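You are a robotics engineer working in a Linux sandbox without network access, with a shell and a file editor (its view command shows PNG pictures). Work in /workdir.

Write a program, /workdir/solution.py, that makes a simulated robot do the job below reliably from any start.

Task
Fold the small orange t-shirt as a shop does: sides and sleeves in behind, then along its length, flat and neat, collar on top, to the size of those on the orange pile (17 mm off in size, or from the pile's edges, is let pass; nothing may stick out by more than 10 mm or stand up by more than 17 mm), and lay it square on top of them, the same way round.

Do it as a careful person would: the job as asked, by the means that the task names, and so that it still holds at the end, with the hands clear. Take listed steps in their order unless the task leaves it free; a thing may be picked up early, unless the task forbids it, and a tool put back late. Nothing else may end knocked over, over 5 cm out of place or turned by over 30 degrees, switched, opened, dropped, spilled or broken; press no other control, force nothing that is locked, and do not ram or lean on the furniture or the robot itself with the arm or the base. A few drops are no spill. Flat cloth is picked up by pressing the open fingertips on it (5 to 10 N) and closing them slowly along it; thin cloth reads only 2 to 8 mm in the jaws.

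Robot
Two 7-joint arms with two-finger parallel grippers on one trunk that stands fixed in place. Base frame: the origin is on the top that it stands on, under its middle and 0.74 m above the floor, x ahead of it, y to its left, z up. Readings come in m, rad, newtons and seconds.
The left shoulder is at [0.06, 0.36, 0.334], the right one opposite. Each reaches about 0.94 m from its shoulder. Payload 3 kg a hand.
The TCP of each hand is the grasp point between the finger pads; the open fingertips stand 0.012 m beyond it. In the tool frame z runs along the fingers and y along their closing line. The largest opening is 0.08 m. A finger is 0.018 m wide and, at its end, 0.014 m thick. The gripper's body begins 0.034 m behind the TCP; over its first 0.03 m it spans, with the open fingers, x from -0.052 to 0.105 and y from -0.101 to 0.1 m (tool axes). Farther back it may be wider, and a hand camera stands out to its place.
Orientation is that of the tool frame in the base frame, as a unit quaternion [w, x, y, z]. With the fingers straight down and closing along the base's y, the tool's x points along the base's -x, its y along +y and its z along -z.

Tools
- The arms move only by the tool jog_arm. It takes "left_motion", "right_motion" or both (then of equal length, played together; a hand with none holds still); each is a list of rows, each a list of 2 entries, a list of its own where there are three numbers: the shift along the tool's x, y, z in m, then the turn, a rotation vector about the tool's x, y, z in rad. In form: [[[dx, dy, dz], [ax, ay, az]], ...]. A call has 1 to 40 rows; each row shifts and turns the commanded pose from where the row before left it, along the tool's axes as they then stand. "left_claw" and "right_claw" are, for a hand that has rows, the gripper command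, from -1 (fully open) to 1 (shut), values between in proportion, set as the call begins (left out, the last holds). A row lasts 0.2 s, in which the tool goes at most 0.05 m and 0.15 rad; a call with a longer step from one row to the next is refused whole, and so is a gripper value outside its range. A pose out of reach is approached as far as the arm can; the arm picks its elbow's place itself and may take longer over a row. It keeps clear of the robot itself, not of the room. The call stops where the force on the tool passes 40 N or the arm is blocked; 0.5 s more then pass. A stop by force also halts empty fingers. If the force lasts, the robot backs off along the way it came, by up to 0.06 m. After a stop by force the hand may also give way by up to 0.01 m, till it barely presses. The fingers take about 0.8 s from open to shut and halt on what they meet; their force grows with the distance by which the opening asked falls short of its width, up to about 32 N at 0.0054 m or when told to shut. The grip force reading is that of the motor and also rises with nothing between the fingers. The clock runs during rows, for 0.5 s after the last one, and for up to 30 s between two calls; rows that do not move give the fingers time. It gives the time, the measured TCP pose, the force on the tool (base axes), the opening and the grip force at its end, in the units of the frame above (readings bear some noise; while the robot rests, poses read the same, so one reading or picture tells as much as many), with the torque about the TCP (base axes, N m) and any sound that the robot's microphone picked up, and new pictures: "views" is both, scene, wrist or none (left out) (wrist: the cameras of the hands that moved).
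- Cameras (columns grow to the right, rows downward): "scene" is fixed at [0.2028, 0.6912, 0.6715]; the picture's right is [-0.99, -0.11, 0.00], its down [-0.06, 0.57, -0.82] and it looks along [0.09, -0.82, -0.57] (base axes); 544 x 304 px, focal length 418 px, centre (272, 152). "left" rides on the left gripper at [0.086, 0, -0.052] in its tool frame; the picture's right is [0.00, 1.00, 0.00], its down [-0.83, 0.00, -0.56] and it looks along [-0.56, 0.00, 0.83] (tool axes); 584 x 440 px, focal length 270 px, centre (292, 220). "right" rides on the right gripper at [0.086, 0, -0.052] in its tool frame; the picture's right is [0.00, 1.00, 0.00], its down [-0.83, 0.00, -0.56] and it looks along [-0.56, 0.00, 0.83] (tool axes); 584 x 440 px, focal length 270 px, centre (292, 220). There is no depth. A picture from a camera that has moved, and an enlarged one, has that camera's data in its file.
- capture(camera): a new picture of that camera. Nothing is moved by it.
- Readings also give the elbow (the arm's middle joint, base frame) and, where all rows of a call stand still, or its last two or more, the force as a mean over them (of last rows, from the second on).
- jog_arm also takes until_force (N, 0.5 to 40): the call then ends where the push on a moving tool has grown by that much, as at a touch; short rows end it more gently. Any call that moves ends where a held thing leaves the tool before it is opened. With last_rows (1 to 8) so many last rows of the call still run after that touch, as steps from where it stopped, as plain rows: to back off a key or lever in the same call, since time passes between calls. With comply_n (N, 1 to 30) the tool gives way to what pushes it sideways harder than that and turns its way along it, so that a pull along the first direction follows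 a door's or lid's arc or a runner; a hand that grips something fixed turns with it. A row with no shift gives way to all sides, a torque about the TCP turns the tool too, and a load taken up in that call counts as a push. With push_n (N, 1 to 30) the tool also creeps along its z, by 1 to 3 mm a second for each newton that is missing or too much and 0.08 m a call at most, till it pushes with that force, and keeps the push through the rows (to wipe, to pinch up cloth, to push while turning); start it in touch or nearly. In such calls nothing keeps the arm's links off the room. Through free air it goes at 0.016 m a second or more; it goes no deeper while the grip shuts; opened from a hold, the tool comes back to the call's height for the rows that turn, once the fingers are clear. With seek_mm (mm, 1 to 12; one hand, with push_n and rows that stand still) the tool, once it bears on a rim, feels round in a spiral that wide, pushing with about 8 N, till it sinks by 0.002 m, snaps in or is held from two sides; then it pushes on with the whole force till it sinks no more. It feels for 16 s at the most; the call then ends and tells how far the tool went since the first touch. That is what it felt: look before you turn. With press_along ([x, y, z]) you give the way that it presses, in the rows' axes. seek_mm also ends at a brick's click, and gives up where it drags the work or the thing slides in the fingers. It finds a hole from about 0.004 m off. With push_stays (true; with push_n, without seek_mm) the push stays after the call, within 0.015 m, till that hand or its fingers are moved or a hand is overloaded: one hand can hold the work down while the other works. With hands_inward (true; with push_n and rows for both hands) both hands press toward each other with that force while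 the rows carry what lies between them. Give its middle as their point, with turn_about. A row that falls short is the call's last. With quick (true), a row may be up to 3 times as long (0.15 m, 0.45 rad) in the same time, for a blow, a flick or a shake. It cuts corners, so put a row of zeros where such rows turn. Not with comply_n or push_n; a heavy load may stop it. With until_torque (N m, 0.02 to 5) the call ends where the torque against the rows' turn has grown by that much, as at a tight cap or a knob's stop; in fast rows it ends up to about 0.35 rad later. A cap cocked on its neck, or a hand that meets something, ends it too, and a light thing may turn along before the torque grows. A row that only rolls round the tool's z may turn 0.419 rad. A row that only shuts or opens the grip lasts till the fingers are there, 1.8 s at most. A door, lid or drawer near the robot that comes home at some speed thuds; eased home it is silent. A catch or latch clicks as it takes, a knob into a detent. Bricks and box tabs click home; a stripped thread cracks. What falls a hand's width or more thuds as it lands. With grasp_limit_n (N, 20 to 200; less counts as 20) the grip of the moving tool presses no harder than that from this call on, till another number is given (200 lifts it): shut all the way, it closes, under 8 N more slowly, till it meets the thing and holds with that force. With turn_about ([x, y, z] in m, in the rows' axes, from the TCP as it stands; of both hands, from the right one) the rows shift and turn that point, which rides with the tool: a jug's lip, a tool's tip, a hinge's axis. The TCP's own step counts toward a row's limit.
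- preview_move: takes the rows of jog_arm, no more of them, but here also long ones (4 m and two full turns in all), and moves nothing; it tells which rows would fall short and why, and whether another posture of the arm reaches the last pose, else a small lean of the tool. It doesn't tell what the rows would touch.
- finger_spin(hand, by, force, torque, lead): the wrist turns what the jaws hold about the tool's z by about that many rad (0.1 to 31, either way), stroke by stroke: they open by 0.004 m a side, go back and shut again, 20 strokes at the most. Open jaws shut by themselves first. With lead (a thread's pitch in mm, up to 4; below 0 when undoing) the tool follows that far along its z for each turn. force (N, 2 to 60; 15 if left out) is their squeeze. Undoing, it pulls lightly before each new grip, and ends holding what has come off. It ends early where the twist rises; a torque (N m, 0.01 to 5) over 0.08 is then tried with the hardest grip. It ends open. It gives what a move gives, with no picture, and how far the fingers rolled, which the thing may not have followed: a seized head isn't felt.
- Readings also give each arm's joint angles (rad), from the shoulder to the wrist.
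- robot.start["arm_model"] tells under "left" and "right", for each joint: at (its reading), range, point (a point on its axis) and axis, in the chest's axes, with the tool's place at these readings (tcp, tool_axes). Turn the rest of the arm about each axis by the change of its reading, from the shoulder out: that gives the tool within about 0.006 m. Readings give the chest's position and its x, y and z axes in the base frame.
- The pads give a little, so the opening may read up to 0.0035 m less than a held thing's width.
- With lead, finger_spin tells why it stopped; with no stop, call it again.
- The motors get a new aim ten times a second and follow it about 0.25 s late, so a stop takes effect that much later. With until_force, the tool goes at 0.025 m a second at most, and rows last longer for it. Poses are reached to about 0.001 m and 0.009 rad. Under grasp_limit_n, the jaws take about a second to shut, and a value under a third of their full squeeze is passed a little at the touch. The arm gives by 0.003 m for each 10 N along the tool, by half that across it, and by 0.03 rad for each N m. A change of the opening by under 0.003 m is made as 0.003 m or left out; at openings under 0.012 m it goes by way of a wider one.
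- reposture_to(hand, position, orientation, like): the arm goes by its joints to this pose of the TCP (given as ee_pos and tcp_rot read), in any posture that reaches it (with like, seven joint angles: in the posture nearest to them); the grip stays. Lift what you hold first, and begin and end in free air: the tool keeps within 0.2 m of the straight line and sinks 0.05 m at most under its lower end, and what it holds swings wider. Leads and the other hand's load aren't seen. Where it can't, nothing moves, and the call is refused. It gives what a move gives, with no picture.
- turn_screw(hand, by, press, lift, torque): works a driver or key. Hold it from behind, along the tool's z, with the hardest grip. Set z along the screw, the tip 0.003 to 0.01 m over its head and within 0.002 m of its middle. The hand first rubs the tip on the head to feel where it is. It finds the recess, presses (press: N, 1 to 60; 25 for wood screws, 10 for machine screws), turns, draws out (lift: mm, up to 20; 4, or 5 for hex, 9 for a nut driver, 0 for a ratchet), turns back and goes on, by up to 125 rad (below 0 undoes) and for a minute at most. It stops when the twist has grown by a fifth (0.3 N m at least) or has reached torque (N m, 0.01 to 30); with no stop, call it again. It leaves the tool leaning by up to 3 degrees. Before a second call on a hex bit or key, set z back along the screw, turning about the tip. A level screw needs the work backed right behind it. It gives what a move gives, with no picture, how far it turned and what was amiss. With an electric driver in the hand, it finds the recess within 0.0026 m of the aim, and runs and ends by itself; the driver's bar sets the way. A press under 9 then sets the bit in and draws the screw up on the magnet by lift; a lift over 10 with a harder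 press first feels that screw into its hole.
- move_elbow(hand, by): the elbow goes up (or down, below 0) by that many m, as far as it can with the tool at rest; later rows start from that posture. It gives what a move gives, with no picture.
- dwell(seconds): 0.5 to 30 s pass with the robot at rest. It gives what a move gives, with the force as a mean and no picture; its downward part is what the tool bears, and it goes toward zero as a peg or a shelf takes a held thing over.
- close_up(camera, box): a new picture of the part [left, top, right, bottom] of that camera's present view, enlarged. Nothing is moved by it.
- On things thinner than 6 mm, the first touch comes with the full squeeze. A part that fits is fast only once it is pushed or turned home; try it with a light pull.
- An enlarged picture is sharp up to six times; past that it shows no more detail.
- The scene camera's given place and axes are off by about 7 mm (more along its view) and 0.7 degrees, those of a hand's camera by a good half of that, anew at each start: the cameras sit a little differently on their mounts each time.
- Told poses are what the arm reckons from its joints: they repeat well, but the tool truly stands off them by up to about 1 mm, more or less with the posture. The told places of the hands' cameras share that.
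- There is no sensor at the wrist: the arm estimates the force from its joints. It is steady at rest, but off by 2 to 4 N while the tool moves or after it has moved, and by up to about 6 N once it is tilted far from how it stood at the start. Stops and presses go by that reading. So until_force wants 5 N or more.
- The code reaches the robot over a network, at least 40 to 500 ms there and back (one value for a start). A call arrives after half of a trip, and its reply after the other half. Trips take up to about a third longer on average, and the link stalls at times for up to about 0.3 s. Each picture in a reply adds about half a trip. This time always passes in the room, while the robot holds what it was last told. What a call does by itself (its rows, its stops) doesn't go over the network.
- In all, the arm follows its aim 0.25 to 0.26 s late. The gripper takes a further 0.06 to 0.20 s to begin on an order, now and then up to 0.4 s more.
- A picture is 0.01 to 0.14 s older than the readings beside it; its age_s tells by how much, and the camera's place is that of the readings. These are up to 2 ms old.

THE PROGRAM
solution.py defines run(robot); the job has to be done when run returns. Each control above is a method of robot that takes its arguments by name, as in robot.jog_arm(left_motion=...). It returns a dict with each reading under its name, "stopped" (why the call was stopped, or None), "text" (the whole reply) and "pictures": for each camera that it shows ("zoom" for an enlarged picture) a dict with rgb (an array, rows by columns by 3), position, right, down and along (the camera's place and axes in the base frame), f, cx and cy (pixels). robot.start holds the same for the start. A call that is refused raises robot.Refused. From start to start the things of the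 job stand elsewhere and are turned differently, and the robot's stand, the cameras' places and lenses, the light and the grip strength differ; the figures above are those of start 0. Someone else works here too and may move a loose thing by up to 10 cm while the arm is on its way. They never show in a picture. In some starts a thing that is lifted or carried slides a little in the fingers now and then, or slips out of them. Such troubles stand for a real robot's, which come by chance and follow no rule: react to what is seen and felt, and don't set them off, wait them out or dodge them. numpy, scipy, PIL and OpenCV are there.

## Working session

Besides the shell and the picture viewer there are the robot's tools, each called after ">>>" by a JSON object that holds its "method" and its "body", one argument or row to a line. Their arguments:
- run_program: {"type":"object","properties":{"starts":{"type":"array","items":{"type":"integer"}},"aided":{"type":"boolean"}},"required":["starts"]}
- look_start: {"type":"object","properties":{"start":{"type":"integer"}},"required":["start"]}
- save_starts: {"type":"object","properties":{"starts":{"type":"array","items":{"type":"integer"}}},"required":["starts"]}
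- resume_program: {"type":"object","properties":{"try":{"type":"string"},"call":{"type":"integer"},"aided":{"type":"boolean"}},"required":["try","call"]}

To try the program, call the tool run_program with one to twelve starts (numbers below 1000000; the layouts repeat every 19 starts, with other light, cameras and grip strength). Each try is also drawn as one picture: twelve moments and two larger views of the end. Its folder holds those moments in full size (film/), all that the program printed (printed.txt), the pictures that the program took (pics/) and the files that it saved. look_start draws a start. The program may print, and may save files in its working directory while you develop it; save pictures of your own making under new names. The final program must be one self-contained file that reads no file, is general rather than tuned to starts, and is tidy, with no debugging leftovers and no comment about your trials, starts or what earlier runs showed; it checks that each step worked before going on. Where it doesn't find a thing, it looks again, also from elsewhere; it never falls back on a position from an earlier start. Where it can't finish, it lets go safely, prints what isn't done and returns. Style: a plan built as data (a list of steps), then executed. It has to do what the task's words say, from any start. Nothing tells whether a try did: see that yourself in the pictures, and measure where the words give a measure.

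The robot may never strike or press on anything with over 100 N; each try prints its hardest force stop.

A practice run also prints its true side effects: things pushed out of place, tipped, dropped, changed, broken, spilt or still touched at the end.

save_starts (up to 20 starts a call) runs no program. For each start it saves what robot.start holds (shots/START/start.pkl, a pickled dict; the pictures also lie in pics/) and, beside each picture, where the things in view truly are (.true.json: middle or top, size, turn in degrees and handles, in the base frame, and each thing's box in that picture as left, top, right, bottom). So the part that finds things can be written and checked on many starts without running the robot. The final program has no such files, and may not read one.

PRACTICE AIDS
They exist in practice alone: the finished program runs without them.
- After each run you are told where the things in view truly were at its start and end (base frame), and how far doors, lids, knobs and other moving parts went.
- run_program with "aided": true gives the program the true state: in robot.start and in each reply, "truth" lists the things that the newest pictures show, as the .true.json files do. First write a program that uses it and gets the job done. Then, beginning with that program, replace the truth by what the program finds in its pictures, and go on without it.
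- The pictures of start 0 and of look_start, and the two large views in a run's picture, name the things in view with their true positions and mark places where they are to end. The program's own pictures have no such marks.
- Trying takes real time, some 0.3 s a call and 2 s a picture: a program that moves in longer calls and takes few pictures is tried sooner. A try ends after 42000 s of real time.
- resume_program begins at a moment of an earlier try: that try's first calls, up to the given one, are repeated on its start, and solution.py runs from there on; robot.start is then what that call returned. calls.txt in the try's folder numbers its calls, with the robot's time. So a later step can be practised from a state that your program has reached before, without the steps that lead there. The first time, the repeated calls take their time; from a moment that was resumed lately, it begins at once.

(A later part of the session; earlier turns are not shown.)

```bash
cd /workdir; cat src/c_job.py
```

```text
# ---------------------------------------------------------------- the job

LENGTH = 0.425               # the flat shirt, from hem to collar
HALF_BODY = 0.155            # ... from its middle to a side seam
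HALF_SPAN = 0.25             # ... and to the tip of a sleeve
SLEEVE_ALONG = 0.315         # from the hem to the tip of a sleeve
HEM_GRIP, SLEEVE_GRIP = 0.018, 0.315  # from the hem to the hands that hold one side
SHOULDER_IN = 0.184          # from the tip of a sleeve to where the side fold meets the shoulder
HEM_IN = 0.07                # from a corner of the hem to where it meets the hem
BITE = 0.027                 # of cloth from an edge that a pinch takes in
FOLD_ROUND = 0.009           # by which a side fold bulges beyond its line
HALF_GRIP = 0.071            # from the folded shirt's middle to each of the hands that hold one end
PILE_X = (0.55, 0.59)        # where both hands reach the pile
SPREAD = 0.015               # by which the folded shirt widens while it hangs
BOARD_HALF = 0.115           # of the board under the pile, across

PARKED = {LEFT: (point(0.62, 0.08, 0.32), facing(-30)),
          RIGHT: (point(0.03, -0.60, 0.30), facing(-20))}

Step = namedtuple("Step", "name action again_from")


class Job:
    """What is known of the table, and where the work is to be done on it."""

    def __init__(self, robot):
        self.rig = Rig(robot, table_angle=45.0)
        self.table_edge = None       # y of the open edge
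        self.clear_to = None         # x up to which the table is needed
        self.site = None             # hem's middle of the flat shirt, toward the collar
        self.strip_site = None       # the same once both sides are folded
        self.pile = None
        self.pushed = 0.0            # how far the board is from its own place
        self.flat = None             # the shirt as last seen flat
        self.packet = None           # fold's middle of the folded shirt, toward the collar

    def choose_sites(self, table_end):
        """Work as near the open edge as may be, where both arms have room, and leave room for the pile."""
        edge, self.clear_to = max(self.table_edge, -0.39), min(0.58, table_end - 0.18)
        sleeve = Frame(point(self.clear_to - 0.405, edge + 0.022), 171)
        self.site = Frame(sleeve.at(-SLEEVE_ALONG, HALF_SPAN), sleeve.angle)
        self.strip_site = Frame(point(self.clear_to - 0.11, edge + 0.10), 180)

    @property
    def half_strip(self):
        """From the shirt's middle to where its sides are folded."""
        return (self.pile.width - SPREAD) / 2

    def park(self, *hands):
        for hand in hands:
            if np.linalg.norm(self.rig.position(hand) - PARKED[hand][0]) > 0.01:
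                self.rig.travel(hand, *PARKED[hand])

    def on_table(self, place, margin=0.04):
        return point(place[0], max(place[1], self.table_edge + margin), place[2])

    def see_shirt(self, hand, centre, half, height, yaw, slant=0.0, z=0.006):
        """Look for the shirt at a place; where it isn't seen, once more from higher up."""
        try:
            return find_shirt(self.rig.look(hand, centre, half, height, yaw, slant), self.pile, centre, z)
        except Setback:
            return find_shirt(self.rig.look(hand, centre, 0.45, 0.5, yaw, slant), self.pile, centre, z)

    def see_pile(self):
        """Find the pile anew from straight above it, widening the view if it has gone."""
        for half, height in ((0.2, 0.34), (0.4, 0.5), (0.2, 0.34)):
            frame = self.pile.frame
            found = find_pile(self.rig.look(LEFT, frame.origin, half, height, frame.angle - 90), frame.angle)
            if found is not None:
                self.pile = found
                if span(found.frame.origin - frame.origin) < 0.04:
                    return found
        raise Setback("the pile is not in view")


def survey(job):
    """Find the mat, the table's edge and the pile, and choose where to fold."""
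    rig = job.rig
    rig.shift({hand: [0 * UP] for hand in HANDS}, opening=0.08)
    job.park(RIGHT)
    for centre in (point(0.40, -0.18), point(0.55, -0.12), point(0.45, -0.28)):
        picture = rig.look(LEFT, centre, 0.6, 0.55, -90)
        job.pile = find_pile(picture)
        if job.pile is not None:
            break
    else:
        raise Setback("the pile is not in view")
    angle, job.table_edge, table_end = find_mat(picture)
    if abs(angle) > 2:
        rig.axes = turn(UP, angle) @ rig.axes
        raise Setback("the table stands turned")
    job.choose_sites(table_end)
    job.park(LEFT)


def find_heap(job):
    return job.see_shirt(RIGHT, point(0.24, -0.2), 0.45, 0.52, 0)


def bring_into_reach(job):
    """If the shirt lies at the robot's foot, press on it and slide it out onto the mat."""
    rig, goal = job.rig, point(0.215, -0.16)
    middle = find_heap(job).middle
    if middle[0] < goal[0] - 0.03:
        lead = 0.03 * heading(bearing(goal - middle))
        rig.travel(RIGHT, level(middle + lead, 0.16), facing(bearing(lead)))
        rig.move({RIGHT: [(level(middle + lead, 0.07), None)]}, step=0.02)
        rig.press([RIGHT], 4)
        rig.move({RIGHT: [(level(goal + lead, rig.position(RIGHT)[2]), None)]}, step=0.015, push_n=4)
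        rig.shift({RIGHT: [0.12 * UP]})


def can_pinch(job, points):
    """Which of these places the right hand gets to, clear of the edge, the robot and the pile."""
    def beyond(place, distance):
        return np.linalg.norm(points[..., :2] - place[:2], axis=-1) > distance

    return ((points[..., 1] > job.table_edge + 0.012) & beyond(point(0, 0), 0.17)
            & beyond(job.rig.shoulder(RIGHT), 0.295) & beyond(job.pile.frame.origin, 0.19))


def pick_up(job):
    """Lift the shirt by the tip of a sleeve; if none shows, by the end that was last drawn out."""
    rig = job.rig
    shirt = find_heap(job)
    size = np.abs(shirt.points - shirt.middle[:2]).max()
    shirt = job.see_shirt(RIGHT, shirt.middle, 1.2 * size + 0.07, min(0.2 + 1.2 * size, 0.52), 0, z=0.003)
    allowed = can_pinch(job, shirt.points)
    if not allowed.any():
        raise Setback("the shirt lies out of reach")
    tips = [cuff for cuff in shirt.cuffs() if can_pinch(job, cuff[0])] + [shirt.tip(heading(20), allowed)]
    tip, way = tips[0]
    rig.pinch_corner(RIGHT, tip, way, 0)
    rig.move({RIGHT: [(level(tip, 0.1), None), (level(shirt.middle, 0.35), None),
                      (point(0.12, -0.24, 0.6), facing(-50))]})


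def push_board(job, distance):
    """Slide the board with the pile away from the robot, or toward it, by its edge."""
    rig, start = job.rig, job.pile.frame
    way = np.sign(distance) * start.across
    hand = leaning(facing(start.angle + 90), -way, 8)
    begin = start.origin - (BOARD_HALF + 0.04) * way + 0.0155 * UP
    end = begin + (0.031 + abs(distance)) * way
    rig.travel(LEFT, begin + 0.14 * UP, hand)
    rig.move({LEFT: [(begin + 0.06 * UP, hand)]})
    if rig.move({LEFT: [(begin, None)]}, step=0.005, until_force=12):
        rig.shift({LEFT: [0.12 * UP]})
        raise Setback("the fingers met something beside the board")
    rig.move({LEFT: [(end, None)]}, step=0.012)
    rig.shift({LEFT: [-0.02 * way, -0.03 * way + 0.15 * UP]})
    job.pile = job.pile._replace(frame=Frame(start.origin + abs(distance) * way, start.angle))
    job.pushed += (job.see_pile().frame.origin - start.origin) @ start.across


def room_lacking(job):
    """How far the board must slide for the hands to clear the pile at the hem."""
    frame = job.pile.frame
    nearest = min(frame.at(end * job.pile.length / 2, -job.pile.width / 2)[0] for end in (-1, 1))
    return (job.clear_to - nearest) / frame.across[0]


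def make_room(job):
    if room_lacking(job) > 0:
        job.see_pile()
        if room_lacking(job) > 0.005:
            push_board(job, room_lacking(job) + 0.005)
        if room_lacking(job) > 0.015:
            raise Setback("the pile is still in the way")
    job.park(LEFT)


def draw_out(job):
    """Lower the hanging shirt on a shallow path, so that its lowest corner trails behind."""
    start, end = point(0.51, -0.1, 0.56), job.on_table(point(0.1, -0.35, 0.19))
    job.rig.move({RIGHT: [(start + 0.04 * UP, facing(-50)), (start, facing(-50))]}, rest=3)
    job.rig.move({RIGHT: [(level(start + part * (end - start), start[2] + part ** 1.4 * (end - start)[2]), facing(-50))
                          for part in (0.25, 0.5, 0.75, 1.0)]}, step=0.04)


def take_tip(job, hand, guess, toward, yaw, check):
    """Pinch the outermost point of the cloth toward a bearing, looking anew after a miss."""
    for tries_left in (2, 1, 0):
        shirt = job.see_shirt(hand, guess, 0.2, 0.3, yaw, slant=18)
        tip, way = shirt.tip(heading(toward))
        if tip[1] < job.table_edge + 0.012:
            raise Setback("the corner hangs over the table's edge")
        check(tip, any(span(tip - cuff) < 0.03 for cuff, _ in shirt.cuffs()))
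        way = heading(toward + np.clip(wrap(bearing(way) - toward), -35, 35))
        try:
            return job.rig.pinch_corner(hand, tip, way, yaw)
        except Setback:
            if not tries_left:
                raise
            job.rig.shift({hand: [0.1 * UP]})
            job.rig.shift({hand: [0.02 * UP]}, opening=0.08)
            guess = tip


def take_hem_corner(job):
    def check(tip, is_cuff):
        if is_cuff or span(tip - job.rig.position(RIGHT)) < 0.32:
            raise Setback("the right hand does not hold a sleeve's end")

    take_tip(job, LEFT, point(0.4, -0.17), 31, -59, check)


def lay_doubled(job):
    """Stretch the diagonal and lay the shirt down doubled, with a free sleeve trailing."""
    rig, line, way = job.rig, heading(-82), heading(8)
    gap = min(np.linalg.norm(rig.position(LEFT) - rig.position(RIGHT)), 0.37)
    start, turned = point(0.21, -0.05, 0.38), {LEFT: facing(-12), RIGHT: facing(8)}
    rig.follow([{LEFT: (place, facing(yaw)), RIGHT: (place + gap * heading(toward), facing(yaw + 15))}
                for place, yaw, toward in ((point(0.42, -0.08, 0.24), -50, -140), (point(0.36, -0.05, 0.36), -30, -115),
                                           (start, -10, -82))])
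    rig.move({RIGHT: [(start + 0.45 * line, None)]}, step=0.005, until_force=6)
    gap = span(rig.position(RIGHT) - rig.position(LEFT)) - 0.015
    path = [level(start + ahead * way, z) for ahead, z in ((0.0, 0.33), (0.06, 0.29), (0.17, 0.2))]
    rig.move({LEFT: [(place, turned[LEFT]) for place in path + [point(0.47, -0.06, 0.12)]],
              RIGHT: [(place + gap * line, turned[RIGHT]) for place in path]
              + [(point(0.46, -0.44, 0.12), turned[RIGHT])]}, step=0.035)
    rig.move({RIGHT: [(job.on_table(point(0.44, -0.42, 0.045)), None)]}, step=0.035)
    rig.release({RIGHT: 0.005 * line}, opening=0.04)


def take_other_sleeve(job):
    def check(tip, is_cuff):
        if span(tip - job.rig.position(LEFT)) < (0.18 if is_cuff else 0.21):
            raise Setback("the left hand does not hold the hem's corner")

    take_tip(job, RIGHT, point(0.25, -0.16), 151, 40, check)


def lay_flat(job):
    """Hang the shirt by one side, lay it out and fold that side over in the same sweep."""
    rig, site = job.rig, job.site
    upright = facing(site.angle - 180)
    grips = {LEFT: (HEM_GRIP, HALF_BODY - BITE), RIGHT: (SLEEVE_GRIP, HALF_SPAN - BITE)}
    drop = HALF_SPAN - HALF_BODY
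    # Turning the sleeve keeps the collar from curling under.
    twists = {LEFT: 0, RIGHT: 55}
    # Way left to its place in the spread shirt, height, lean and part of the turn of the hand that has the sleeve.
    sweep = [(0.343, 0.515, 0, 1), (0.583, 0.505, 0, 1), (0.583, 0.465, 0, 1), (0.458, 0.425, 0, 1),
             (0.253, 0.31, 10, 1), (0.115, 0.215, 24, 0.4)]
    stations = [{hand: (site.at(grips[hand][0], grips[hand][1] - short + lower * min(short / 0.25, 1), z - lower),
                        leaning(facing(site.angle - 180 + part * twists[hand]), -site.across, lean * (hand == RIGHT)))
                 for hand, lower in ((LEFT, drop), (RIGHT, 0.0))} for short, z, lean, part in sweep]
    # Place across the shirt, height and lean of the left hand and of the right while they fold.
    hem_end, sleeve_end = (2 * job.half_strip - 2 * FOLD_ROUND - grips[hand][1] for hand in HANDS)
    fold = [((0.095, 0.085, 0), (0.137, 0.175, 28)), ((0.10, 0.05, 0), (0.115, 0.135, 26)),
            ((0.08, 0.045, 3), (0.035, 0.11, 18)), ((hem_end + 0.01, 0.033, 6), (sleeve_end + 0.03, 0.065, 15)),
            ((hem_end, 0.024, 8), (sleeve_end, 0.028, 15))]
    stations += [{hand: (site.at(grips[hand][0], across, z), leaning(upright, -site.across, lean))
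                  for hand, (across, z, lean) in zip(HANDS, row)} for row in fold]
    rise = {hand: (level(0.7 * rig.position(hand) + 0.3 * stations[0][hand][0], 0.18), None) for hand in HANDS}
    rig.follow([rise] + stations[:2], rest=1)
    rig.follow(stations[2:], step=0.032)
    rig.release({hand: -0.02 * site.across for hand in HANDS})


Flat = namedtuple("Flat", "frame hem_corner sleeve_tip fault")


def read_flat(job, shirt):
    """Measure the shirt that lies with one side folded; `fault` tells what is wrong with it."""
    site = job.site
    hem, _ = shirt.ends(site, 0.05)
    fold = shirt.edge(site, 1, hem + 0.04, hem + 0.32)
    frame = Frame(site.at(hem, fold.offset + fold.slope * hem - job.half_strip),
                  site.angle - np.degrees(np.arctan(fold.slope)))
    hem, top = shirt.ends(frame, 0.06)
    frame = Frame(frame.at(hem, 0), frame.angle)
    seam = shirt.edge(frame, -1, 0.05, 0.18)
    corner = np.array(frame.local(shirt.tip(heading(frame.angle + 135))[0]))
    sleeve = np.array(frame.local(shirt.tip(heading(frame.angle + 70))[0]))
    along, across = frame.local(shirt.view.points)
    chest = (along > 0.13) & (along < 0.31) & (np.abs(across + 0.01) < 0.06)
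    faults = {
        "it lies face up": (~shirt.view.orange[chest]).mean() > 0.03,
        "its length is off": abs(top - hem - LENGTH) > 0.025,
        "the fold is crooked": fold.wobble > 0.012 or abs(seam.slope) > 0.1,
        "the fold is off its line": abs(seam.offset + 0.12 * seam.slope + HALF_BODY) > 0.022,
        "the hem's corner is tucked in": span(corner - (0.0, seam.offset)) > 0.028,
        "the sleeve is not spread": span(sleeve - (SLEEVE_ALONG, seam.offset + 0.3 * seam.slope - 0.1)) > 0.04}
    return Flat(frame, corner, sleeve, ", ".join(fault for fault, found in faults.items() if found))


def see_flat(job):
    job.park(RIGHT)
    shirt = job.see_shirt(LEFT, job.site.at(0.2, -0.06), 0.3, 0.48, -90)
    job.flat = read_flat(job, shirt)
    hem, sleeve = job.flat.frame.at(*job.flat.hem_corner), job.flat.frame.at(*job.flat.sleeve_tip)
    if not 0.22 < span(sleeve - hem) < 0.39 or min(hem[1], sleeve[1]) < job.table_edge - 0.025:
        raise Setback("the shirt has not opened out")
    return shirt, hem, sleeve


def pinch_side(job, hem, other, other_yaw):
    """Pinch the free side, with the left hand at the hem and with the right at another place."""
    grips = {LEFT: (job.on_table(hem, 0.008), facing(job.flat.frame.angle - 180)),
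             RIGHT: (job.on_table(other, 0.008), facing(other_yaw))}
    job.rig.approach({hand: (place + 0.12 * UP, rotation) for hand, (place, rotation) in grips.items()})
    job.rig.pinch(grips)


def take_fold_line(job):
    """Pinch up a ridge at both ends of the line where the free side is to be folded."""
    shirt, corner, sleeve = see_flat(job)
    frame = job.flat.frame
    hem, shoulder = shirt.round_from(corner, HEM_IN)[0], shirt.round_from(sleeve, -SHOULDER_IN)[0]
    pinch_side(job, hem + 0.014 * frame.along, shoulder - 0.014 * frame.along, frame.angle)


def lay_folded(job):
    """Hang the shirt taut by that line and lay it on its other face, with the side on top."""
    rig, site, edge = job.rig, job.site, job.half_strip

    def station(short, z, lean=0, gap=0.378):
        """By the way that is left to the fold's place, the height, and the right hand's lean."""
        return {LEFT: (site.at(0.014, edge - short, z), leaning(facing(site.angle - 180), -site.across, lean / 3)),
                RIGHT: (site.at(0.014 + gap, edge - short, z), leaning(facing(site.angle), -site.across, lean))}

    lift = [(0.2, 0.12, 0, 0.36), (0.2, 0.3), (0.3, 0.41), (0.47, 0.41)]
    sweep = [(0.47, 0.39), (0.41, 0.35), (0.28, 0.26, 8), (0.15, 0.16, 18), (0.06, 0.085, 22),
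             (0.012, 0.045, 22), (0.004, 0.032, 22), (0.012, 0.022, 22, 0.374)]
    rig.follow([station(*row) for row in lift], step=0.04, rest=4)
    rig.follow([station(*row) for row in sweep], step=0.03)
    rig.release({LEFT: -0.012 * site.along, RIGHT: 0.012 * site.along})


def check_flat(job):
    see_flat(job)
    if job.flat.fault:
        print("Laying the shirt anew:", job.flat.fault)
        return take_fold_line
    return None


def take_free_side(job):
    frame, corner, tip = job.flat[:3]
    pinch_side(job, frame.at(*corner + (HEM_GRIP, 0.007)), frame.at(*tip + (-0.006, 0.008)), frame.angle - 180)


def fold_second_side(job):
    """Draw the shirt to the table's edge by the held side, then fold that side over."""
    rig, site = job.rig, job.strip_site
    upright, paths = facing(site.angle - 180), {}
    for hand, along, lean, height, tuck in ((LEFT, HEM_GRIP, 15, 0.028, 0.005), (RIGHT, SLEEVE_GRIP, 30, 0.042, 0.006)):
        across = job.flat.frame.local(rig.position(hand))[1]
        line = job.half_strip - FOLD_ROUND - tuck
        radius = -across - (BITE - 0.007) - line
        paths[hand] = [(level(rig.position(hand), 0.025), None), (site.at(along, -line - radius, 0.025), upright)]
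        for part in np.linspace(0, 1, 7)[1:]:
            z = 0.02 + 0.8 * radius * np.sin(np.pi * part) + (height - 0.02) * part
            paths[hand].append((site.at(along, -line - radius * np.cos(np.pi * part), z),
                                leaning(upright, site.across, lean * part)))
    rig.move(paths, step=0.028)
    rig.release({hand: 0.022 * site.across for hand in HANDS})


def read_strip(shirt, guess, length):
    """Frame (at the end nearer the pile), length and width of the shirt with both sides in."""
    begin, _ = shirt.ends(guess, 0.04)
    left, right = (shirt.edge(guess, side, begin + 0.03, begin + length - 0.05) for side in (-1, 1))
    slope, offset = (left.slope + right.slope) / 2, (left.offset + right.offset) / 2
    frame = Frame(guess.at(begin, offset + slope * begin), guess.angle - np.degrees(np.arctan(slope)))
    begin, end = shirt.ends(frame, 0.06)
    width = right.offset - left.offset + (right.slope - left.slope) * length / 2
    return Frame(frame.at(begin, 0), frame.angle), end - begin, width


def fold_hem_up(job):
    """With both hands, fold the hem over toward the collar to the length of the pile."""
    rig = job.rig
    job.park(RIGHT)
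    shirt = job.see_shirt(LEFT, job.strip_site.at(0.2, 0), 0.26, 0.42, -90, z=0.01)
    frame, length, width = read_strip(shirt, job.strip_site, LENGTH)
    if abs(width - 2 * job.half_strip) > 0.02:
        raise Setback(f"the sides are folded to a width of {width:.3f} m")
    rig.approach(abreast(frame, 0.012, 0.13, 0.11, -6))
    rig.pinch(abreast(frame, 0.012, 0.002, HALF_GRIP, -6), opening=0.048)
    drawn, end = Frame(frame.at(-0.08, 0), frame.angle), length - 0.06
    rig.follow([abreast(frame, 0.012, 0.032, HALF_GRIP), abreast(drawn, 0.012, 0.032, HALF_GRIP)]
               + [abreast(drawn, end / 2 * (1 - np.cos(np.pi * part)), 0.028 + 0.12 * np.sin(np.pi * part) + 0.014 * part,
                          HALF_GRIP) for part in np.linspace(0, 1, 9)[1:]], step=0.032)
    rig.release({hand: 0.035 * frame.along for hand in HANDS})
    rig.shift({RIGHT: [-0.1 * frame.across]})
    job.packet = Frame(drawn.at(length / 2, 0), frame.angle)
    job.park(RIGHT)


def see_packet(job, yaw):
    """Frame (at its fold) of the folded shirt on the mat."""
    shirt = job.see_shirt(LEFT, job.packet.at(0.11, 0), 0.19, 0.32, yaw, z=0.015)
    frame, length, width = read_strip(shirt, job.packet, job.pile.length)
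    if abs(length - LENGTH / 2) > 0.025 or abs(width - job.pile.width) > 0.025:
        raise Setback(f"the folded shirt measures {length:.3f} by {width:.3f} m")
    return frame


def turn_packet(job):
    """Press the spread fingers on the folded shirt and turn it, so that its fold points as the pile's collars do."""
    rig, frame, half = job.rig, see_packet(job, -90), 0.071
    start, goal = Frame(frame.at(0.098, 0), frame.angle - 90), Frame(point(0.275, -0.22), 186)
    rig.approach(abreast(start, 0, 0.115, 0.11))
    rig.follow([abreast(start, 0, z, half) for z in (0.075, 0.037)], step=0.02)
    rig.press(HANDS, 6)
    heights = {hand: rig.position(hand)[2] for hand in HANDS}
    stations = [abreast(start.toward(goal, part), 0, 0, half) for part in np.linspace(0, 1, 13)[1:]]
    rig.follow([{hand: (level(place, heights[hand]), rotation) for hand, (place, rotation) in poses.items()}
                for poses in stations], step=0.015, push_n=6)
    rig.shift({LEFT: [0.04 * UP, 0.1 * UP], RIGHT: [0.04 * UP, 0.1 * UP - 0.07 * goal.across]})
    job.packet = Frame(goal.turned(90).at(-0.098, 0), 270)
    job.park(RIGHT)


def fetch_board(job):
    """Bring the pile to where both hands reach it, as near its own place as may be."""
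    for _ in range(3):
        frame = job.see_pile().frame
        goal = np.clip(frame.origin[0] - job.pushed * frame.across[0], *PILE_X)
        if abs(frame.origin[0] - goal) < 0.02:
            return
        push_board(job, (goal - frame.origin[0]) / frame.across[0])
    raise Setback("the pile did not come within reach")


def take_fold(job):
    """Pinch the fold near both its ends."""
    rig, frame = job.rig, see_packet(job, 0).turned(180)
    rig.approach(abreast(frame, -0.003, 0.14, HALF_GRIP + 0.03, 7))
    rig.pinch(abreast(frame, -0.003, 0.006, HALF_GRIP, 7), opening=0.04)
    job.packet = frame.turned(180)


def lay_on_pile(job):
    """Hang the shirt by its fold and sweep it onto the pile, collar first, so that it turns face up."""
    rig, frame, pile = job.rig, job.packet.turned(180), job.pile.frame
    end = 0.037 - job.pile.length / 2
    lift = [(0.025, 0.07), (0.06, 0.14), (0.11, 0.21), (0.13, 0.26)]
    sweep = [(0.225, 0.27), (0.18, 0.245), (0.116, 0.205), (0.06, 0.155), (0.021, 0.115), (0.0, 0.09)]
    rig.follow([abreast(frame, -back, z, HALF_GRIP) for back, z in lift]
               + [abreast(Frame(frame.at(-0.1, 0.07), frame.angle), 0, 0.3, HALF_GRIP, lean=4),
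                  abreast(pile, end + sweep[0][0], 0.305, HALF_GRIP, lean=11)], step=0.035, rest=4)
    rig.follow([abreast(pile, end + ahead, z, HALF_GRIP, lean=11) for ahead, z in sweep], step=0.02)
    rig.release({hand: -0.03 * pile.along for hand in HANDS}, opening=0.034)
    rig.shift({RIGHT: [point(-0.15, -0.1)]})
    job.park(RIGHT)


def check_pile(job):
    """Compare the edges of the shirt with those of the pile under it."""
    pile = job.pile
    picture = job.rig.look(LEFT, pile.frame.origin, 0.2, 0.34, pile.frame.angle - 90)
    read_laid(find_shirt(picture, None, pile.frame.origin, LAID_RIM), pile)


def read_laid(shirt, pile):
    along, across = pile.frame.local(shirt.points)
    return np.array([-along.min(), along.max(), -across.min(), across.max()]) - np.repeat(pile[1:3], 2) / 2


def return_board(job):
    for _ in range(3):
        if abs(job.pushed) < 0.025:
            break
        job.see_pile()
        push_board(job, -job.pushed)
    if abs(job.pushed) > 0.04:
        raise Setback("the board is not back in its place")
    job.park(LEFT)


PLAN = [
    Step("find the mat and the pile", survey, survey),
    Step("bring the shirt within reach", bring_into_reach, bring_into_reach),
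    Step("pick it up by a sleeve", pick_up, bring_into_reach),
    Step("slide the pile out of the way", make_room, pick_up),
    Step("draw the shirt out", draw_out, pick_up),
    Step("take the corner of its hem", take_hem_corner, pick_up),
    Step("lay it down doubled", lay_doubled, pick_up),
    Step("take the other sleeve", take_other_sleeve, pick_up),
    Step("lay it flat and fold one side in", lay_flat, pick_up),
    Step("take it along the line of the first fold", take_fold_line, pick_up),
    Step("lay it face down with that side folded in", lay_folded, pick_up),
    Step("check that it lies flat", check_flat, pick_up),
    Step("take the other side", take_free_side, pick_up),
    Step("fold the other side in", fold_second_side, pick_up),
    Step("fold it along its length", fold_hem_up, pick_up),
    Step("turn the folded shirt", turn_packet, pick_up),
    Step("bring the pile within reach", fetch_board, fetch_board),
    Step("take the folded shirt by its fold", take_fold, pick_up),
    Step("lay it on the pile", lay_on_pile, pick_up),
    Step("check that it lies square", check_pile, pick_up),
    Step("slide the pile back", return_board, return_board),
]
MOST_REPEATS = 8


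def let_go(job):
    """Put down whatever is held in the middle of the table and take the hands away."""
    rig = job.rig
    spots = {LEFT: point(0.42, -0.1, 0.05), RIGHT: point(0.13, -0.26, 0.05)}
    for _ in range(3):
        try:
            free = [hand for hand in HANDS if hand not in rig.holding]
            for hand in free:
                rig.shift({hand: [0 * UP]}, opening=max(rig.now[hand + "_grip_width"], 0.02))
                rig.shift({hand: [max(0.2 - rig.position(hand)[2], 0) * UP]})
                rig.shift({hand: [0 * UP]}, opening=0.08)
            job.park(*free)
            if rig.holding:
                rig.move({hand: [(level(spots[hand], max(rig.position(hand)[2], 0.2)), None), (spots[hand], None)]
                          for hand in rig.holding})
                rig.release({hand: 0 * UP for hand in rig.holding}, opening=0.05)
            return job.park(*HANDS)
        except Setback as setback:
            print("While letting go:", setback)


def run(robot):
    job = Job(robot)
    actions = [step.action for step in PLAN]
    index, repeats = 0, 0
    while index < len(PLAN):
        step = PLAN[index]
        try:
            back_to = step.action(job)
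        except Setback as setback:
            print(f"Could not {step.name}: {setback}.")
            let_go(job)
            back_to = step.again_from
        repeats += back_to is not None
        if repeats > MOST_REPEATS:
            let_go(job)
            print("Not done:", "; ".join(left.name for left in PLAN[index:]))
            return
        index = index + 1 if back_to is None else actions.index(back_to)
    print("The shirt is folded and lies on the pile.")
```

```bash
cd /workdir; cat src/z_hook.py; echo ------; cat src/t_batch.py; echo -----; cat src/t_late.py; echo -----; cat src/t_draw.py; echo ----; cat dev/mock.py; echo ----; cat dev/res.py; echo ---; cat dev/lg.sh; echo ---; cat dev/v2.py; nproc; free -g
```

```text
# ================================================================ DEVELOPMENT HOOK
import pickle, time, traceback, builtins
np.set_printoptions(precision=3, suppress=True, linewidth=200)
DBG = dict(n=0, calls=0, step='', t0=time.time())
def log(*a):
    with open('log.txt', 'a') as f: builtins.print(*a, file=f)
def print(*a): log('PRINT', *a)
def _truth(rig):
    t = rig.now.get('truth') or []
    return t['things'] if isinstance(t, dict) else t
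def _shirt(rig):
    for x in _truth(rig):
        if x['name'].startswith('small'):
            return 'open %.2f top %.3f corners %s' % (x['lies_open'], x['top_z'], str(np.array(x['own_corners'] + [x['neck']]) @ rig.axes).replace('\n', ''))
_call = Rig.call
def call(self, tool, **a):
    r = _call(self, tool, **a); DBG['calls'] += 1
    with open('poses.txt', 'a') as f: builtins.print(DBG['calls'], DBG['step'], tool, *[x for h in HANDS for x in (h[0].upper(), self.position(h), np.array(self.now[h + '_joint angles']).round(2), 'w', self.now[h + '_grip_width'], 'F', np.array(self.now[h + '_wrist_force']))], file=f)
    notes = [l for l in r['text'].split('\n') if 'out of reach' in l or 'stopped' in l]
    if notes: log('   note', DBG['calls'], tool, notes)
    if tool == 'jog_arm' and ('push_n' in a and any(k.endswith('claw') for k in a) or 'until_force' in a):
        log('   touch', DBG['calls'], *[(h[0], self.position(h), self.now[h + '_grip_width'], self.now[h + '_wrist_force']) for h in HANDS if h + '_motion' in a], 'gap %.3f' % span(self.position(LEFT) - self.position(RIGHT)))
    if tool == 'close_up':
        DBG['n'] += 1; name = '%02d_%s' % (DBG['n'], DBG['step'])
        pickle.dump(dict(pic=r['pictures']['zoom'], truth=r.get('truth'), axes=self.axes, hands={h: self.position(h) for h in HANDS}), open(name + '.pkl', 'wb'))
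        log('   pic', name, _shirt(self))
    return r
Rig.call = call
_stand = Rig.stand_on
def stand_on(self, grips, opening):
    _stand(self, grips, opening); log('   pinch', {h[0]: (p, round(wrap(yaw_of(R))), 'z%.4f' % self.position(h)[2]) for h, (p, R) in grips.items()})
Rig.stand_on = stand_on
_read_flat = read_flat
def read_flat(job, shirt):
    f = _read_flat(job, shirt); log('   flat', f.frame.origin, round(f.frame.angle, 1), f.hem_corner, f.sleeve_tip, f.fault); return f
_read_strip = read_strip
def read_strip(*a):
    f = _read_strip(*a); log('   strip', f[0].origin, round(f[0].angle, 1), np.array(f[1:])); return f
_read_laid = read_laid
def read_laid(shirt, pile):
    f = _read_laid(shirt, pile); log('   laid', f, 'pile', pile.frame.origin, round(pile.frame.angle), np.array(pile[1:3])); return f
def snap(job, name, cam='scene', box=None):
    DBG['n'] += 1; rig = job.rig
    r = _call(rig, 'capture', camera=cam) if box is None else _call(rig, 'close_up', camera=cam, box=box); DBG['calls'] += 1
    pickle.dump(dict(pic=next(iter(r['pictures'].values())), truth=r.get('truth'), axes=rig.axes), open('%02d_%s.pkl' % (DBG['n'], name), 'wb')); log('   snap', name, _shirt(rig))
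def side_view(job):
    R = facing(20, 35); cam = level(job.pile.frame.origin, 0.16) - 0.27 * heading(20)
    try: job.park(LEFT); job.rig.travel(RIGHT, cam - R @ Rig.CAMERA, R); snap(job, 'side', RIGHT, [120, 90, 464, 350]); job.park(RIGHT)
    except Setback as e: log('   side view failed', e)
def _state(job):
    def enc(v):
        if isinstance(v, Picture): return None
        if isinstance(v, Frame): return ('Frame', v.origin.tolist(), v.angle)
        if isinstance(v, tuple) and hasattr(v, '_fields'): return (type(v).__name__,) + tuple(enc(x) for x in v)
        return v.tolist() if isinstance(v, (np.ndarray, np.generic)) else v
    return {**{k: enc(v) for k, v in vars(job).items() if k != 'rig'}, 'holding': sorted(job.rig.holding)}
def _wrap(fn):
    def go(job):
        DBG['step'] = fn.__name__; rig = job.rig
        if RESUME and not DBG.get('resumed'):
            if fn.__name__ != RESUME[1]: return None
            DBG['resumed'] = True; DBG['calls'] = RESUME[0]
            def dec(v):
                if isinstance(v, tuple) and v[0] == 'Frame': return Frame(v[1], v[2])
                if isinstance(v, tuple): return globals()[v[0]](*(list(map(dec, v[1:])) + [None])[:len(globals()[v[0]]._fields)])
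                return np.array(v) if isinstance(v, list) else v
            st = dict(RESUME[2]); rig.holding = set(st.pop('holding'))
            for k, v in st.items(): setattr(job, k, dec(v))
        log('STEP', fn.__name__, 'call', DBG['calls'], 't=%.0f' % rig.now['time_s'], 'real %.0f' % (time.time() - DBG['t0']), *[(h[0], rig.now[h + '_grip_width']) for h in sorted(rig.holding)])
        with open('states.txt', 'a') as f: builtins.print(DBG['calls'], fn.__name__, _state(job), file=f)
        if fn.__name__ in STOP_AT or time.time() - DBG['t0'] > REAL_LIMIT: raise StopIteration
        if fn.__name__ == 'return_board' and job.packet is not None: side_view(job)
        return fn(job)
    go.__name__ = fn.__name__
    return go
STOP_AT, REAL_LIMIT, RESUME = (), 1e9, None
_W = {s.action: _wrap(s.action) for s in PLAN}
for _f, _g in _W.items(): globals()[_f.__name__] = _g
PLAN = [Step(s.name, _W[s.action], _W[s.again_from]) for s in PLAN]
_run = run
def run(robot):
    if RESUME: robot.start['arm_model'] = AM
    try: _run(robot)
    except StopIteration: log('STOPPED')
    except Exception: log(traceback.format_exc()); raise
    log('END real %.0f' % (time.time() - DBG['t0']))
------

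REAL_LIMIT = 4200
_let_go = let_go
def let_go(job):
    if DBG['step'] in ('fold_second_side', 'fold_hem_up', 'turn_packet', 'fetch_board', 'take_fold', 'lay_on_pile', 'check_pile', 'return_board'):
        snap(job, 'fail'); raise StopIteration
    _let_go(job)
-----

def both(job, name):
    for h in HANDS: snap(job, name + h[0], h, [112, 150, 472, 420])
    log('   widths', [job.rig.now[h + '_grip_width'] for h in HANDS], job.rig.position(LEFT), job.rig.position(RIGHT))
def let_go(job):
    snap(job, 'fail'); raise StopIteration
class J: pass
WATCH = ('lay_on_pile', 'take_fold')
_shift, _grip = Rig.shift, Rig.grip
def release(rig, ways, opening=0.026):
    J.rig = rig; see = (lambda n: both(J, n)) if DBG['step'] in WATCH else (lambda n: None)
    see('held'); rig.holding -= set(ways)
    rig.shift({hand: [0 * UP] for hand in ways}, opening=opening, rest=1)
    rig.shift({hand: [way] for hand, way in ways.items()}, step=0.03); see('slipped')
    rig.shift({hand: [0.06 * UP] for hand in ways}, step=0.03)
    rig.shift({hand: [0.07 * UP] for hand in ways}, opening=0.08)
Rig.release = release
def grip(rig, *a, **k):
    _grip(rig, *a, **k); J.rig = rig
    if DBG['step'] in WATCH: both(J, 'pinched')
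Rig.grip = grip
-----

def where(job, name):
    rig = job.rig; snap(job, name, 'scene', [100, 0, 500, 260])
def run(robot):
    job = Job(robot); rig = job.rig
    for f in (survey, bring_into_reach):
        f(job)
    _pc = rig.pinch_corner; W = {}
    def pc(hand, tip, way, yaw): W['way'] = bearing(way); _pc(hand, tip, way, yaw); W['yaw'] = yaw_of(rig.rotation(hand))
    rig.pinch_corner = pc
    try: pick_up(job)
    except Setback as e: log('pick failed', e); let_go(job); bring_into_reach(job); pick_up(job)
    make_room(job); log('   way %.0f yaw %.0f' % (W['way'], wrap(W['yaw'])))
    k = int(abs(rig.now['left_ee_pos'][0] * 0 + robot.start['left_ee_pos'][0]) * 1e4) % 2
    end = job.on_table(point(0.1, -0.35, 0.19))
    for n, yaw in enumerate((-50, -50, 40, 40, -140, -140)):
        fast = (n + k) % 2; DBG['step'] = 'draw_%d_%s' % (yaw, 'fast' if fast else 'slow'); R = facing(yaw)
        start = point(0.54, -0.09, 0.60 if fast else 0.575)
        try:
            up = [] if n == 0 else [(point(0.25, -0.25, 0.45), None), (point(0.3, -0.2, 0.6), facing(-50))]
            rig.move({RIGHT: up + [(start, R)]}, calm=True, rest=2)
            where(job, 'hang')
            prof = ((0.2, 0.06), (0.4, 0.16), (0.6, 0.32), (0.8, 0.6), (1, 1)) if not fast else ((0.25, 0.1), (0.5, 0.3), (0.75, 0.6), (1, 1))
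            rig.move({RIGHT: [(level(start + a * (end - start), start[2] + b * (end - start)[2]), R) for a, b in prof]}, step=0.049 if fast else 0.025, calm=not fast)
            job.see_shirt(LEFT, point(0.38, -0.17), 0.2, 0.3, -59, slant=18); job.park(LEFT)
        except Setback as e: log('failed', e)
    log('END real %.0f' % (time.time() - DBG['t0']))
----
import sys,os,pickle,numpy as np,cv2
from scipy.spatial.transform import Rotation as Rot
G={}; exec(open('/workdir/solution.py').read(),G); globals().update({k:G[k] for k in 'Arm point heading turn UP Frame level HANDS'.split()})
sys.path.insert(0,'/workdir/dev'); from tab import TAB
os.makedirs('/tmp/mock',exist_ok=True); os.chdir('/tmp/mock')
AX=turn(UP,45)
MAT={0:(-0.044,-0.311),1:(-0.005,-0.305),2:(0.099,-0.416),3:(0.106,-0.464),5:(0.109,-0.455),7:(0.055,-0.302),9:(0.058,-0.404),15:(0.107,-0.306),17:(0,-0.417),18:(-0.092,-0.36),11:(0.115,-0.356)}
def segd(a,b,c,d):
    u=np.linspace(0,1,12)[:,None]; return np.linalg.norm((a+u*(b-a))[:,None]-(c+u*(d-c))[None],axis=-1).min()
class Robot:
    class Refused(Exception): pass
    def __init__(s,k):
        s.start=pickle.load(open(f'/workdir/shots/{k}/start.pkl','rb')); s.k=k; s.t=0
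        s.arm={h:Arm(s.start['arm_model'][h],np.array(s.start['chest position'])) for h in HANDS}
        s.q={h:np.array(s.start[h+'_joint angles']) for h in HANDS}; s.w={h:0.08 for h in HANDS}; s.pile=Frame(AX.T@level(TAB[k][1]),TAB[k][2]+45); s.worst={}
    def reply(s,stopped=None):
        r=dict(stopped=stopped,text='',time_s=s.t)
        for h in HANDS:
            p,R,_,_=s.arm[h].forward(s.q[h]); r.update({h+'_ee_pos':p,h+'_tcp_rot':np.roll(Rot.from_matrix(R).as_quat(),1),h+'_grip_width':s.w[h],h+'_wrist_force':[0,0,0]})
        return r
    def check(s):
        L={}; m={}
        for h in HANDS:
            p,R,P,_=s.arm[h].forward(s.q[h]); L[h]=[P[0],P[3],P[4],P[6],p-0.05*R[:,2]]
            m[h[0]+'lim']=np.minimum(s.q[h]-s.arm[h].low,s.arm[h].high-s.q[h]).min()
            m[h[0]+'pole']=min(segd(a,b,point(0,0,0),point(0,0,0.9)) for a,b in zip(L[h],L[h][1:]))-0.1
        m['arms']=min(segd(a,b,c,d) for a,b in zip(L['left'],L['left'][1:]) for c,d in zip(L['right'],L['right'][1:]))-0.14
        for k,v in m.items():
            if v<0.02:
                key=(G['DBG']['step'],k)
                if v<s.worst.get(key,(9,))[0]:
                    h='left' if k[0]=='l' else 'right'; s.worst[key]=(round(float(v),3),G['DBG']['calls'],(AX.T@s.arm[h].forward(s.q[h])[0]).round(2).tolist(),s.q[h].round(2).tolist())
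    def jog_arm(s,**a):
        hs=[h for h in HANDS if h+'_motion' in a]; cmd={h:s.arm[h].forward(s.q[h])[:2] for h in hs}; p0=AX.T@s.arm['left'].forward(s.q['left'])[0]
        assert len({len(a[h+'_motion']) for h in hs})==1 and len(a[hs[0]+'_motion'])<=40
        for i in range(len(a[hs[0]+'_motion']) if a.get('until_force')!=5 else 5):
            for h in hs:
                d,r=a[h+'_motion'][i]; assert np.linalg.norm(d)<=0.05 and np.linalg.norm(r)<=0.15
                p,R=cmd[h]; p=p+R@d; R=R@Rot.from_rotvec(r).as_matrix(); cmd[h]=p,R
                for j in range(4):
                    p1,R1,P,A=s.arm[h].forward(s.q[h]); J=np.vstack([np.cross(A,p1-P).T,A.T]); e=np.r_[p-p1,Rot.from_matrix(R@R1.T).as_rotvec()]
                    s.q[h]=s.q[h]+J.T@np.linalg.solve(J@J.T+1e-5*np.eye(6),e)
            s.check(); s.t+=0.2
        for h in hs:
            if h+'_claw' in a: assert -1<=a[h+'_claw']<=1; s.w[h]=max(0.003,0.04*(1-a[h+'_claw']))
        p1=AX.T@s.arm['left'].forward(s.q['left'])[0]
        if G['DBG']['step'] in('make_room','return_board','fetch_board') and p0[2]<0.02 and p1[2]<0.02 and np.linalg.norm(p1-p0)>0.03:
            d=level(p1-p0); s.pile=Frame(s.pile.origin+d*(1-0.031/np.linalg.norm(d)),s.pile.angle)
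        s.t+=0.7; return s.reply('touch' if a.get('until_force')==5 else None)
    def reposture_to(s,hand,position,orientation,like=None):
        if like is None: print('  no IK',G['DBG']['step'],hand,AX.T@position); raise s.Refused('x')
        q0=s.q[hand]
        for u in np.linspace(0,1,8): s.q[hand]=q0+u*(np.array(like)-q0); s.check()
        s.t+=4; return s.reply()
    def capture(s,camera): return s.close_up('left',[0,0,584,440])
    def close_up(s,camera,box):
        p,R,_,_=s.arm[camera].forward(s.q[camera]); z=584/(box[2]-box[0])
        pic=dict(position=p+R@[0.086,0,-0.052],right=R@[0,1,0],down=R@[-0.8265,0,-0.563],along=R@[-0.563,0,0.8265],f=270*z,cx=(292-box[0])*z,cy=(220-box[1])*z,rgb=np.full((int((box[3]-box[1])*z),584,3),150,np.uint8))
        P=G['Picture'](pic,AX)
        def poly(pts,c): cv2.fillPoly(pic['rgb'],[np.round(P.pixels(np.array(pts))).astype(np.int32)],c)
        def rect(F,a0,a1,l0,l1,z,c): poly([F.at(a0,l0,z),F.at(a0,l1,z),F.at(a1,l1,z),F.at(a1,l0,z)],c)
        mx,my=MAT[s.k]; F=Frame(point(mx,my),0); O=(215,100,45)
        rect(F,0,0.6,0.042,0.2,0,(150,120,95)); rect(F,0,0.444,-0.354,0,0,(45,60,110))
        rect(s.pile,-0.14,0.14,-0.115,0.115,0.006,(50,50,50)); rect(s.pile,-0.112,0.112,-0.093,0.093,0.032,O); rect(s.pile,-0.064,0.014,-0.05,0.05,0.046,(240,240,240))
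        st=G['DBG']['step']; job=G.get('JOB')
        if st in('pick_up','bring_into_reach'):
            c=AX.T@level(TAB[s.k][0])
            if st=='pick_up' and c[0]<0.185: c=point(0.215,-0.16)
            F=Frame(c,-140); poly([F.at(*x) for x in((0.115,0.045),(0.08,0.045),(0,0.1),(-0.09,0),(0,-0.1),(0.095,-0.047),(0.115,-0.047))],O)
        if st=='take_hem_corner': F=Frame(point(0.43,-0.11),215); poly([F.at(*x) for x in((0,0),(0.15,0.06),(0.35,0),(0.15,-0.06))],O)
        if st=='take_opposite_corner': F=Frame(point(0.19,-0.26),35); poly([F.at(*x) for x in((0,0),(0.15,0.06),(0.3,0),(0.15,-0.06))],O)
        if st=='take_other_sleeve': poly([point(0.24,-0.15),point(0.45,-0.06),point(0.45,-0.35),point(0.3,-0.33)],O)
        if st in('take_fold_line','check_flat'): poly([job.site.at(*x) for x in((0,0.093),(0,-0.15),(0.24,-0.15),(0.225,-0.21),(0.315,-0.25),(0.38,-0.15),(0.425,-0.05),(0.425,0.05),(0.40,0.093))],O)
        if st=='fold_hem_up': rect(job.strip_site,0,0.425,-0.092,0.092,0.01,O)
        if st in('take_fold','turn_packet'): rect(job.packet,0,0.217,-0.092,0.092,0.018,O)
        if st=='square_up' and not getattr(s,'nudged',0): s.nudged=1; rect(Frame(s.pile.at(0.015,0.015),s.pile.angle+6),-0.112,0.112,-0.093,0.093,0.06,O)
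        s.t+=0.5; return {**s.reply(),'pictures':{'zoom':pic}}
_i=G['Job'].__init__
def init(self,r): _i(self,r); G['JOB']=self
G['Job'].__init__=init
for k in map(int,sys.argv[1:]):
    if os.path.exists('log.txt'): os.remove('log.txt')
    r=Robot(k); G['run'](r); print(k,'t=%.0f'%r.t); [print('   ',*x) for x in r.worst.items()]; sys.stdout.flush(); os.system('grep PRINT log.txt | grep -v folded')
----
"usage: res.py run_dir call [stop_step ...]  -> dev build that resumes at that call"
import sys,os,subprocess
d,call=sys.argv[1],sys.argv[2]
line=[l for l in open(f'/workdir/runs/{d}/states.txt') if l.split()[0]==call.split(':')[0] and (':' not in call or l.split()[1]==call.split(':')[1])][-1]
n,step,state=line.strip().split(' ',2)
state=state.replace('np.float64','float').replace('np.float32','float')
open('/tmp/res_tail.py','w').write('\n'+open('/workdir/dev/am.py').read()+f'\nRESUME=({n},{step!r},{state})\nSTOP_AT={tuple(sys.argv[3:])!r}\n')
subprocess.run(['/workdir/src/mk.sh','z_hook.py',*os.environ.get('X','').split(),'/tmp/res_tail.py']); print(n,step)
---
#!/bin/bash
for d in "$@"; do echo "#### $d"; sed -e 's/array//g; s/corners.*//; s/  */ /g; s/\[ /[/g; s/ \]/]/g; s/ real [0-9]*//' /workdir/runs/$d/log.txt | grep -v "^ pinch\|^ touch" | cut -c1-230; done
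---
"v2.py cols px [o cx cy half z] files : raw pictures, or ortho views in the table frame (x up, y left)"
import sys,pickle,numpy as np,cv2; sys.path.insert(0,'/workdir/dev')
from vw import mont
def proj(p,P):
    d=np.asarray(P,float)-np.array(p['position']); z=np.maximum(d@np.array(p['along']),1e-3)
    return np.stack([p['cx']+p['f']*(d@np.array(p['right']))/z,p['cy']+p['f']*(d@np.array(p['down']))/z],-1)
COL=[(0,255,0),(0,255,0),(0,255,255),(0,255,255),(255,0,255)]
def shirt(d):
    t=d.get('truth') or []
    t=t['things'] if isinstance(t,dict) else t
    t=[x for x in t if x['name'].startswith('small')]
    return np.array(t[0]['own_corners']+[t[0]['neck']]) if t else np.zeros((0,3))
def label(o,f): cv2.putText(o,f.split('runs/')[-1][:-4].replace('start','s'),(3,o.shape[0]-6),0,0.5,(255,255,0),1); return o
def raw(f):
    d=pickle.load(open(f,'rb')); p=d['pic']; o=p['rgb'].copy()
    for k,uv in enumerate(proj(p,shirt(d))): cv2.circle(o,tuple(int(x) for x in np.clip(uv,-99,999)),4,COL[k],1)
    return label(o,f)
def orth(f,cx,cy,half,z,px):
    d=pickle.load(open(f,'rb')); p=d['pic']; res=2*half/px; x1,y1=cx+half,cy+half
    X,Y=np.meshgrid(x1-res*np.arange(px),y1-res*np.arange(px),indexing='ij')
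    uv=(proj(p,np.stack([X,Y,np.full_like(X,z)],-1)@d['axes'].T)-0.5).astype(np.float32)
    o=cv2.remap(p['rgb'],uv[...,0],uv[...,1],cv2.INTER_LINEAR); g=o.copy()
    st=0.05 if half<0.22 else 0.1
    for x in np.arange(-0.8,1,st):
        r=int(round((x1-x)/res)); cv2.line(g,(0,r),(2000,r),(0,255,0),1); r=int(round((y1-x)/res)); cv2.line(g,(r,0),(r,2000),(0,255,0),1)
    o=cv2.addWeighted(o,0.85,g,0.15,0)
    for x in np.arange(-0.8,1,0.1):
        cv2.putText(o,'%.1f'%x,(0,int((x1-x)/res)),0,0.35,(0,255,255)); cv2.putText(o,'%.1f'%x,(int((y1-x)/res),10),0,0.35,(0,255,255))
    for k,q in enumerate(shirt(d)@d['axes']): cv2.circle(o,(int((y1-q[1])/res),int((x1-q[0])/res)),4,COL[k],1)
    return label(o,f)
if __name__=='__main__':
    a=sys.argv; cols,px=int(a[1]),int(a[2])
    ims=[orth(f,*map(float,a[4:8]),px) for f in a[8:]] if a[3]=='o' else [raw(f) for f in a[3:]]
    mont(ims,cols,px)
2
               total        used        free      shared  buff/cache   available
Mem:               3           0           3           0           0           3
Swap:              0           0           0
```

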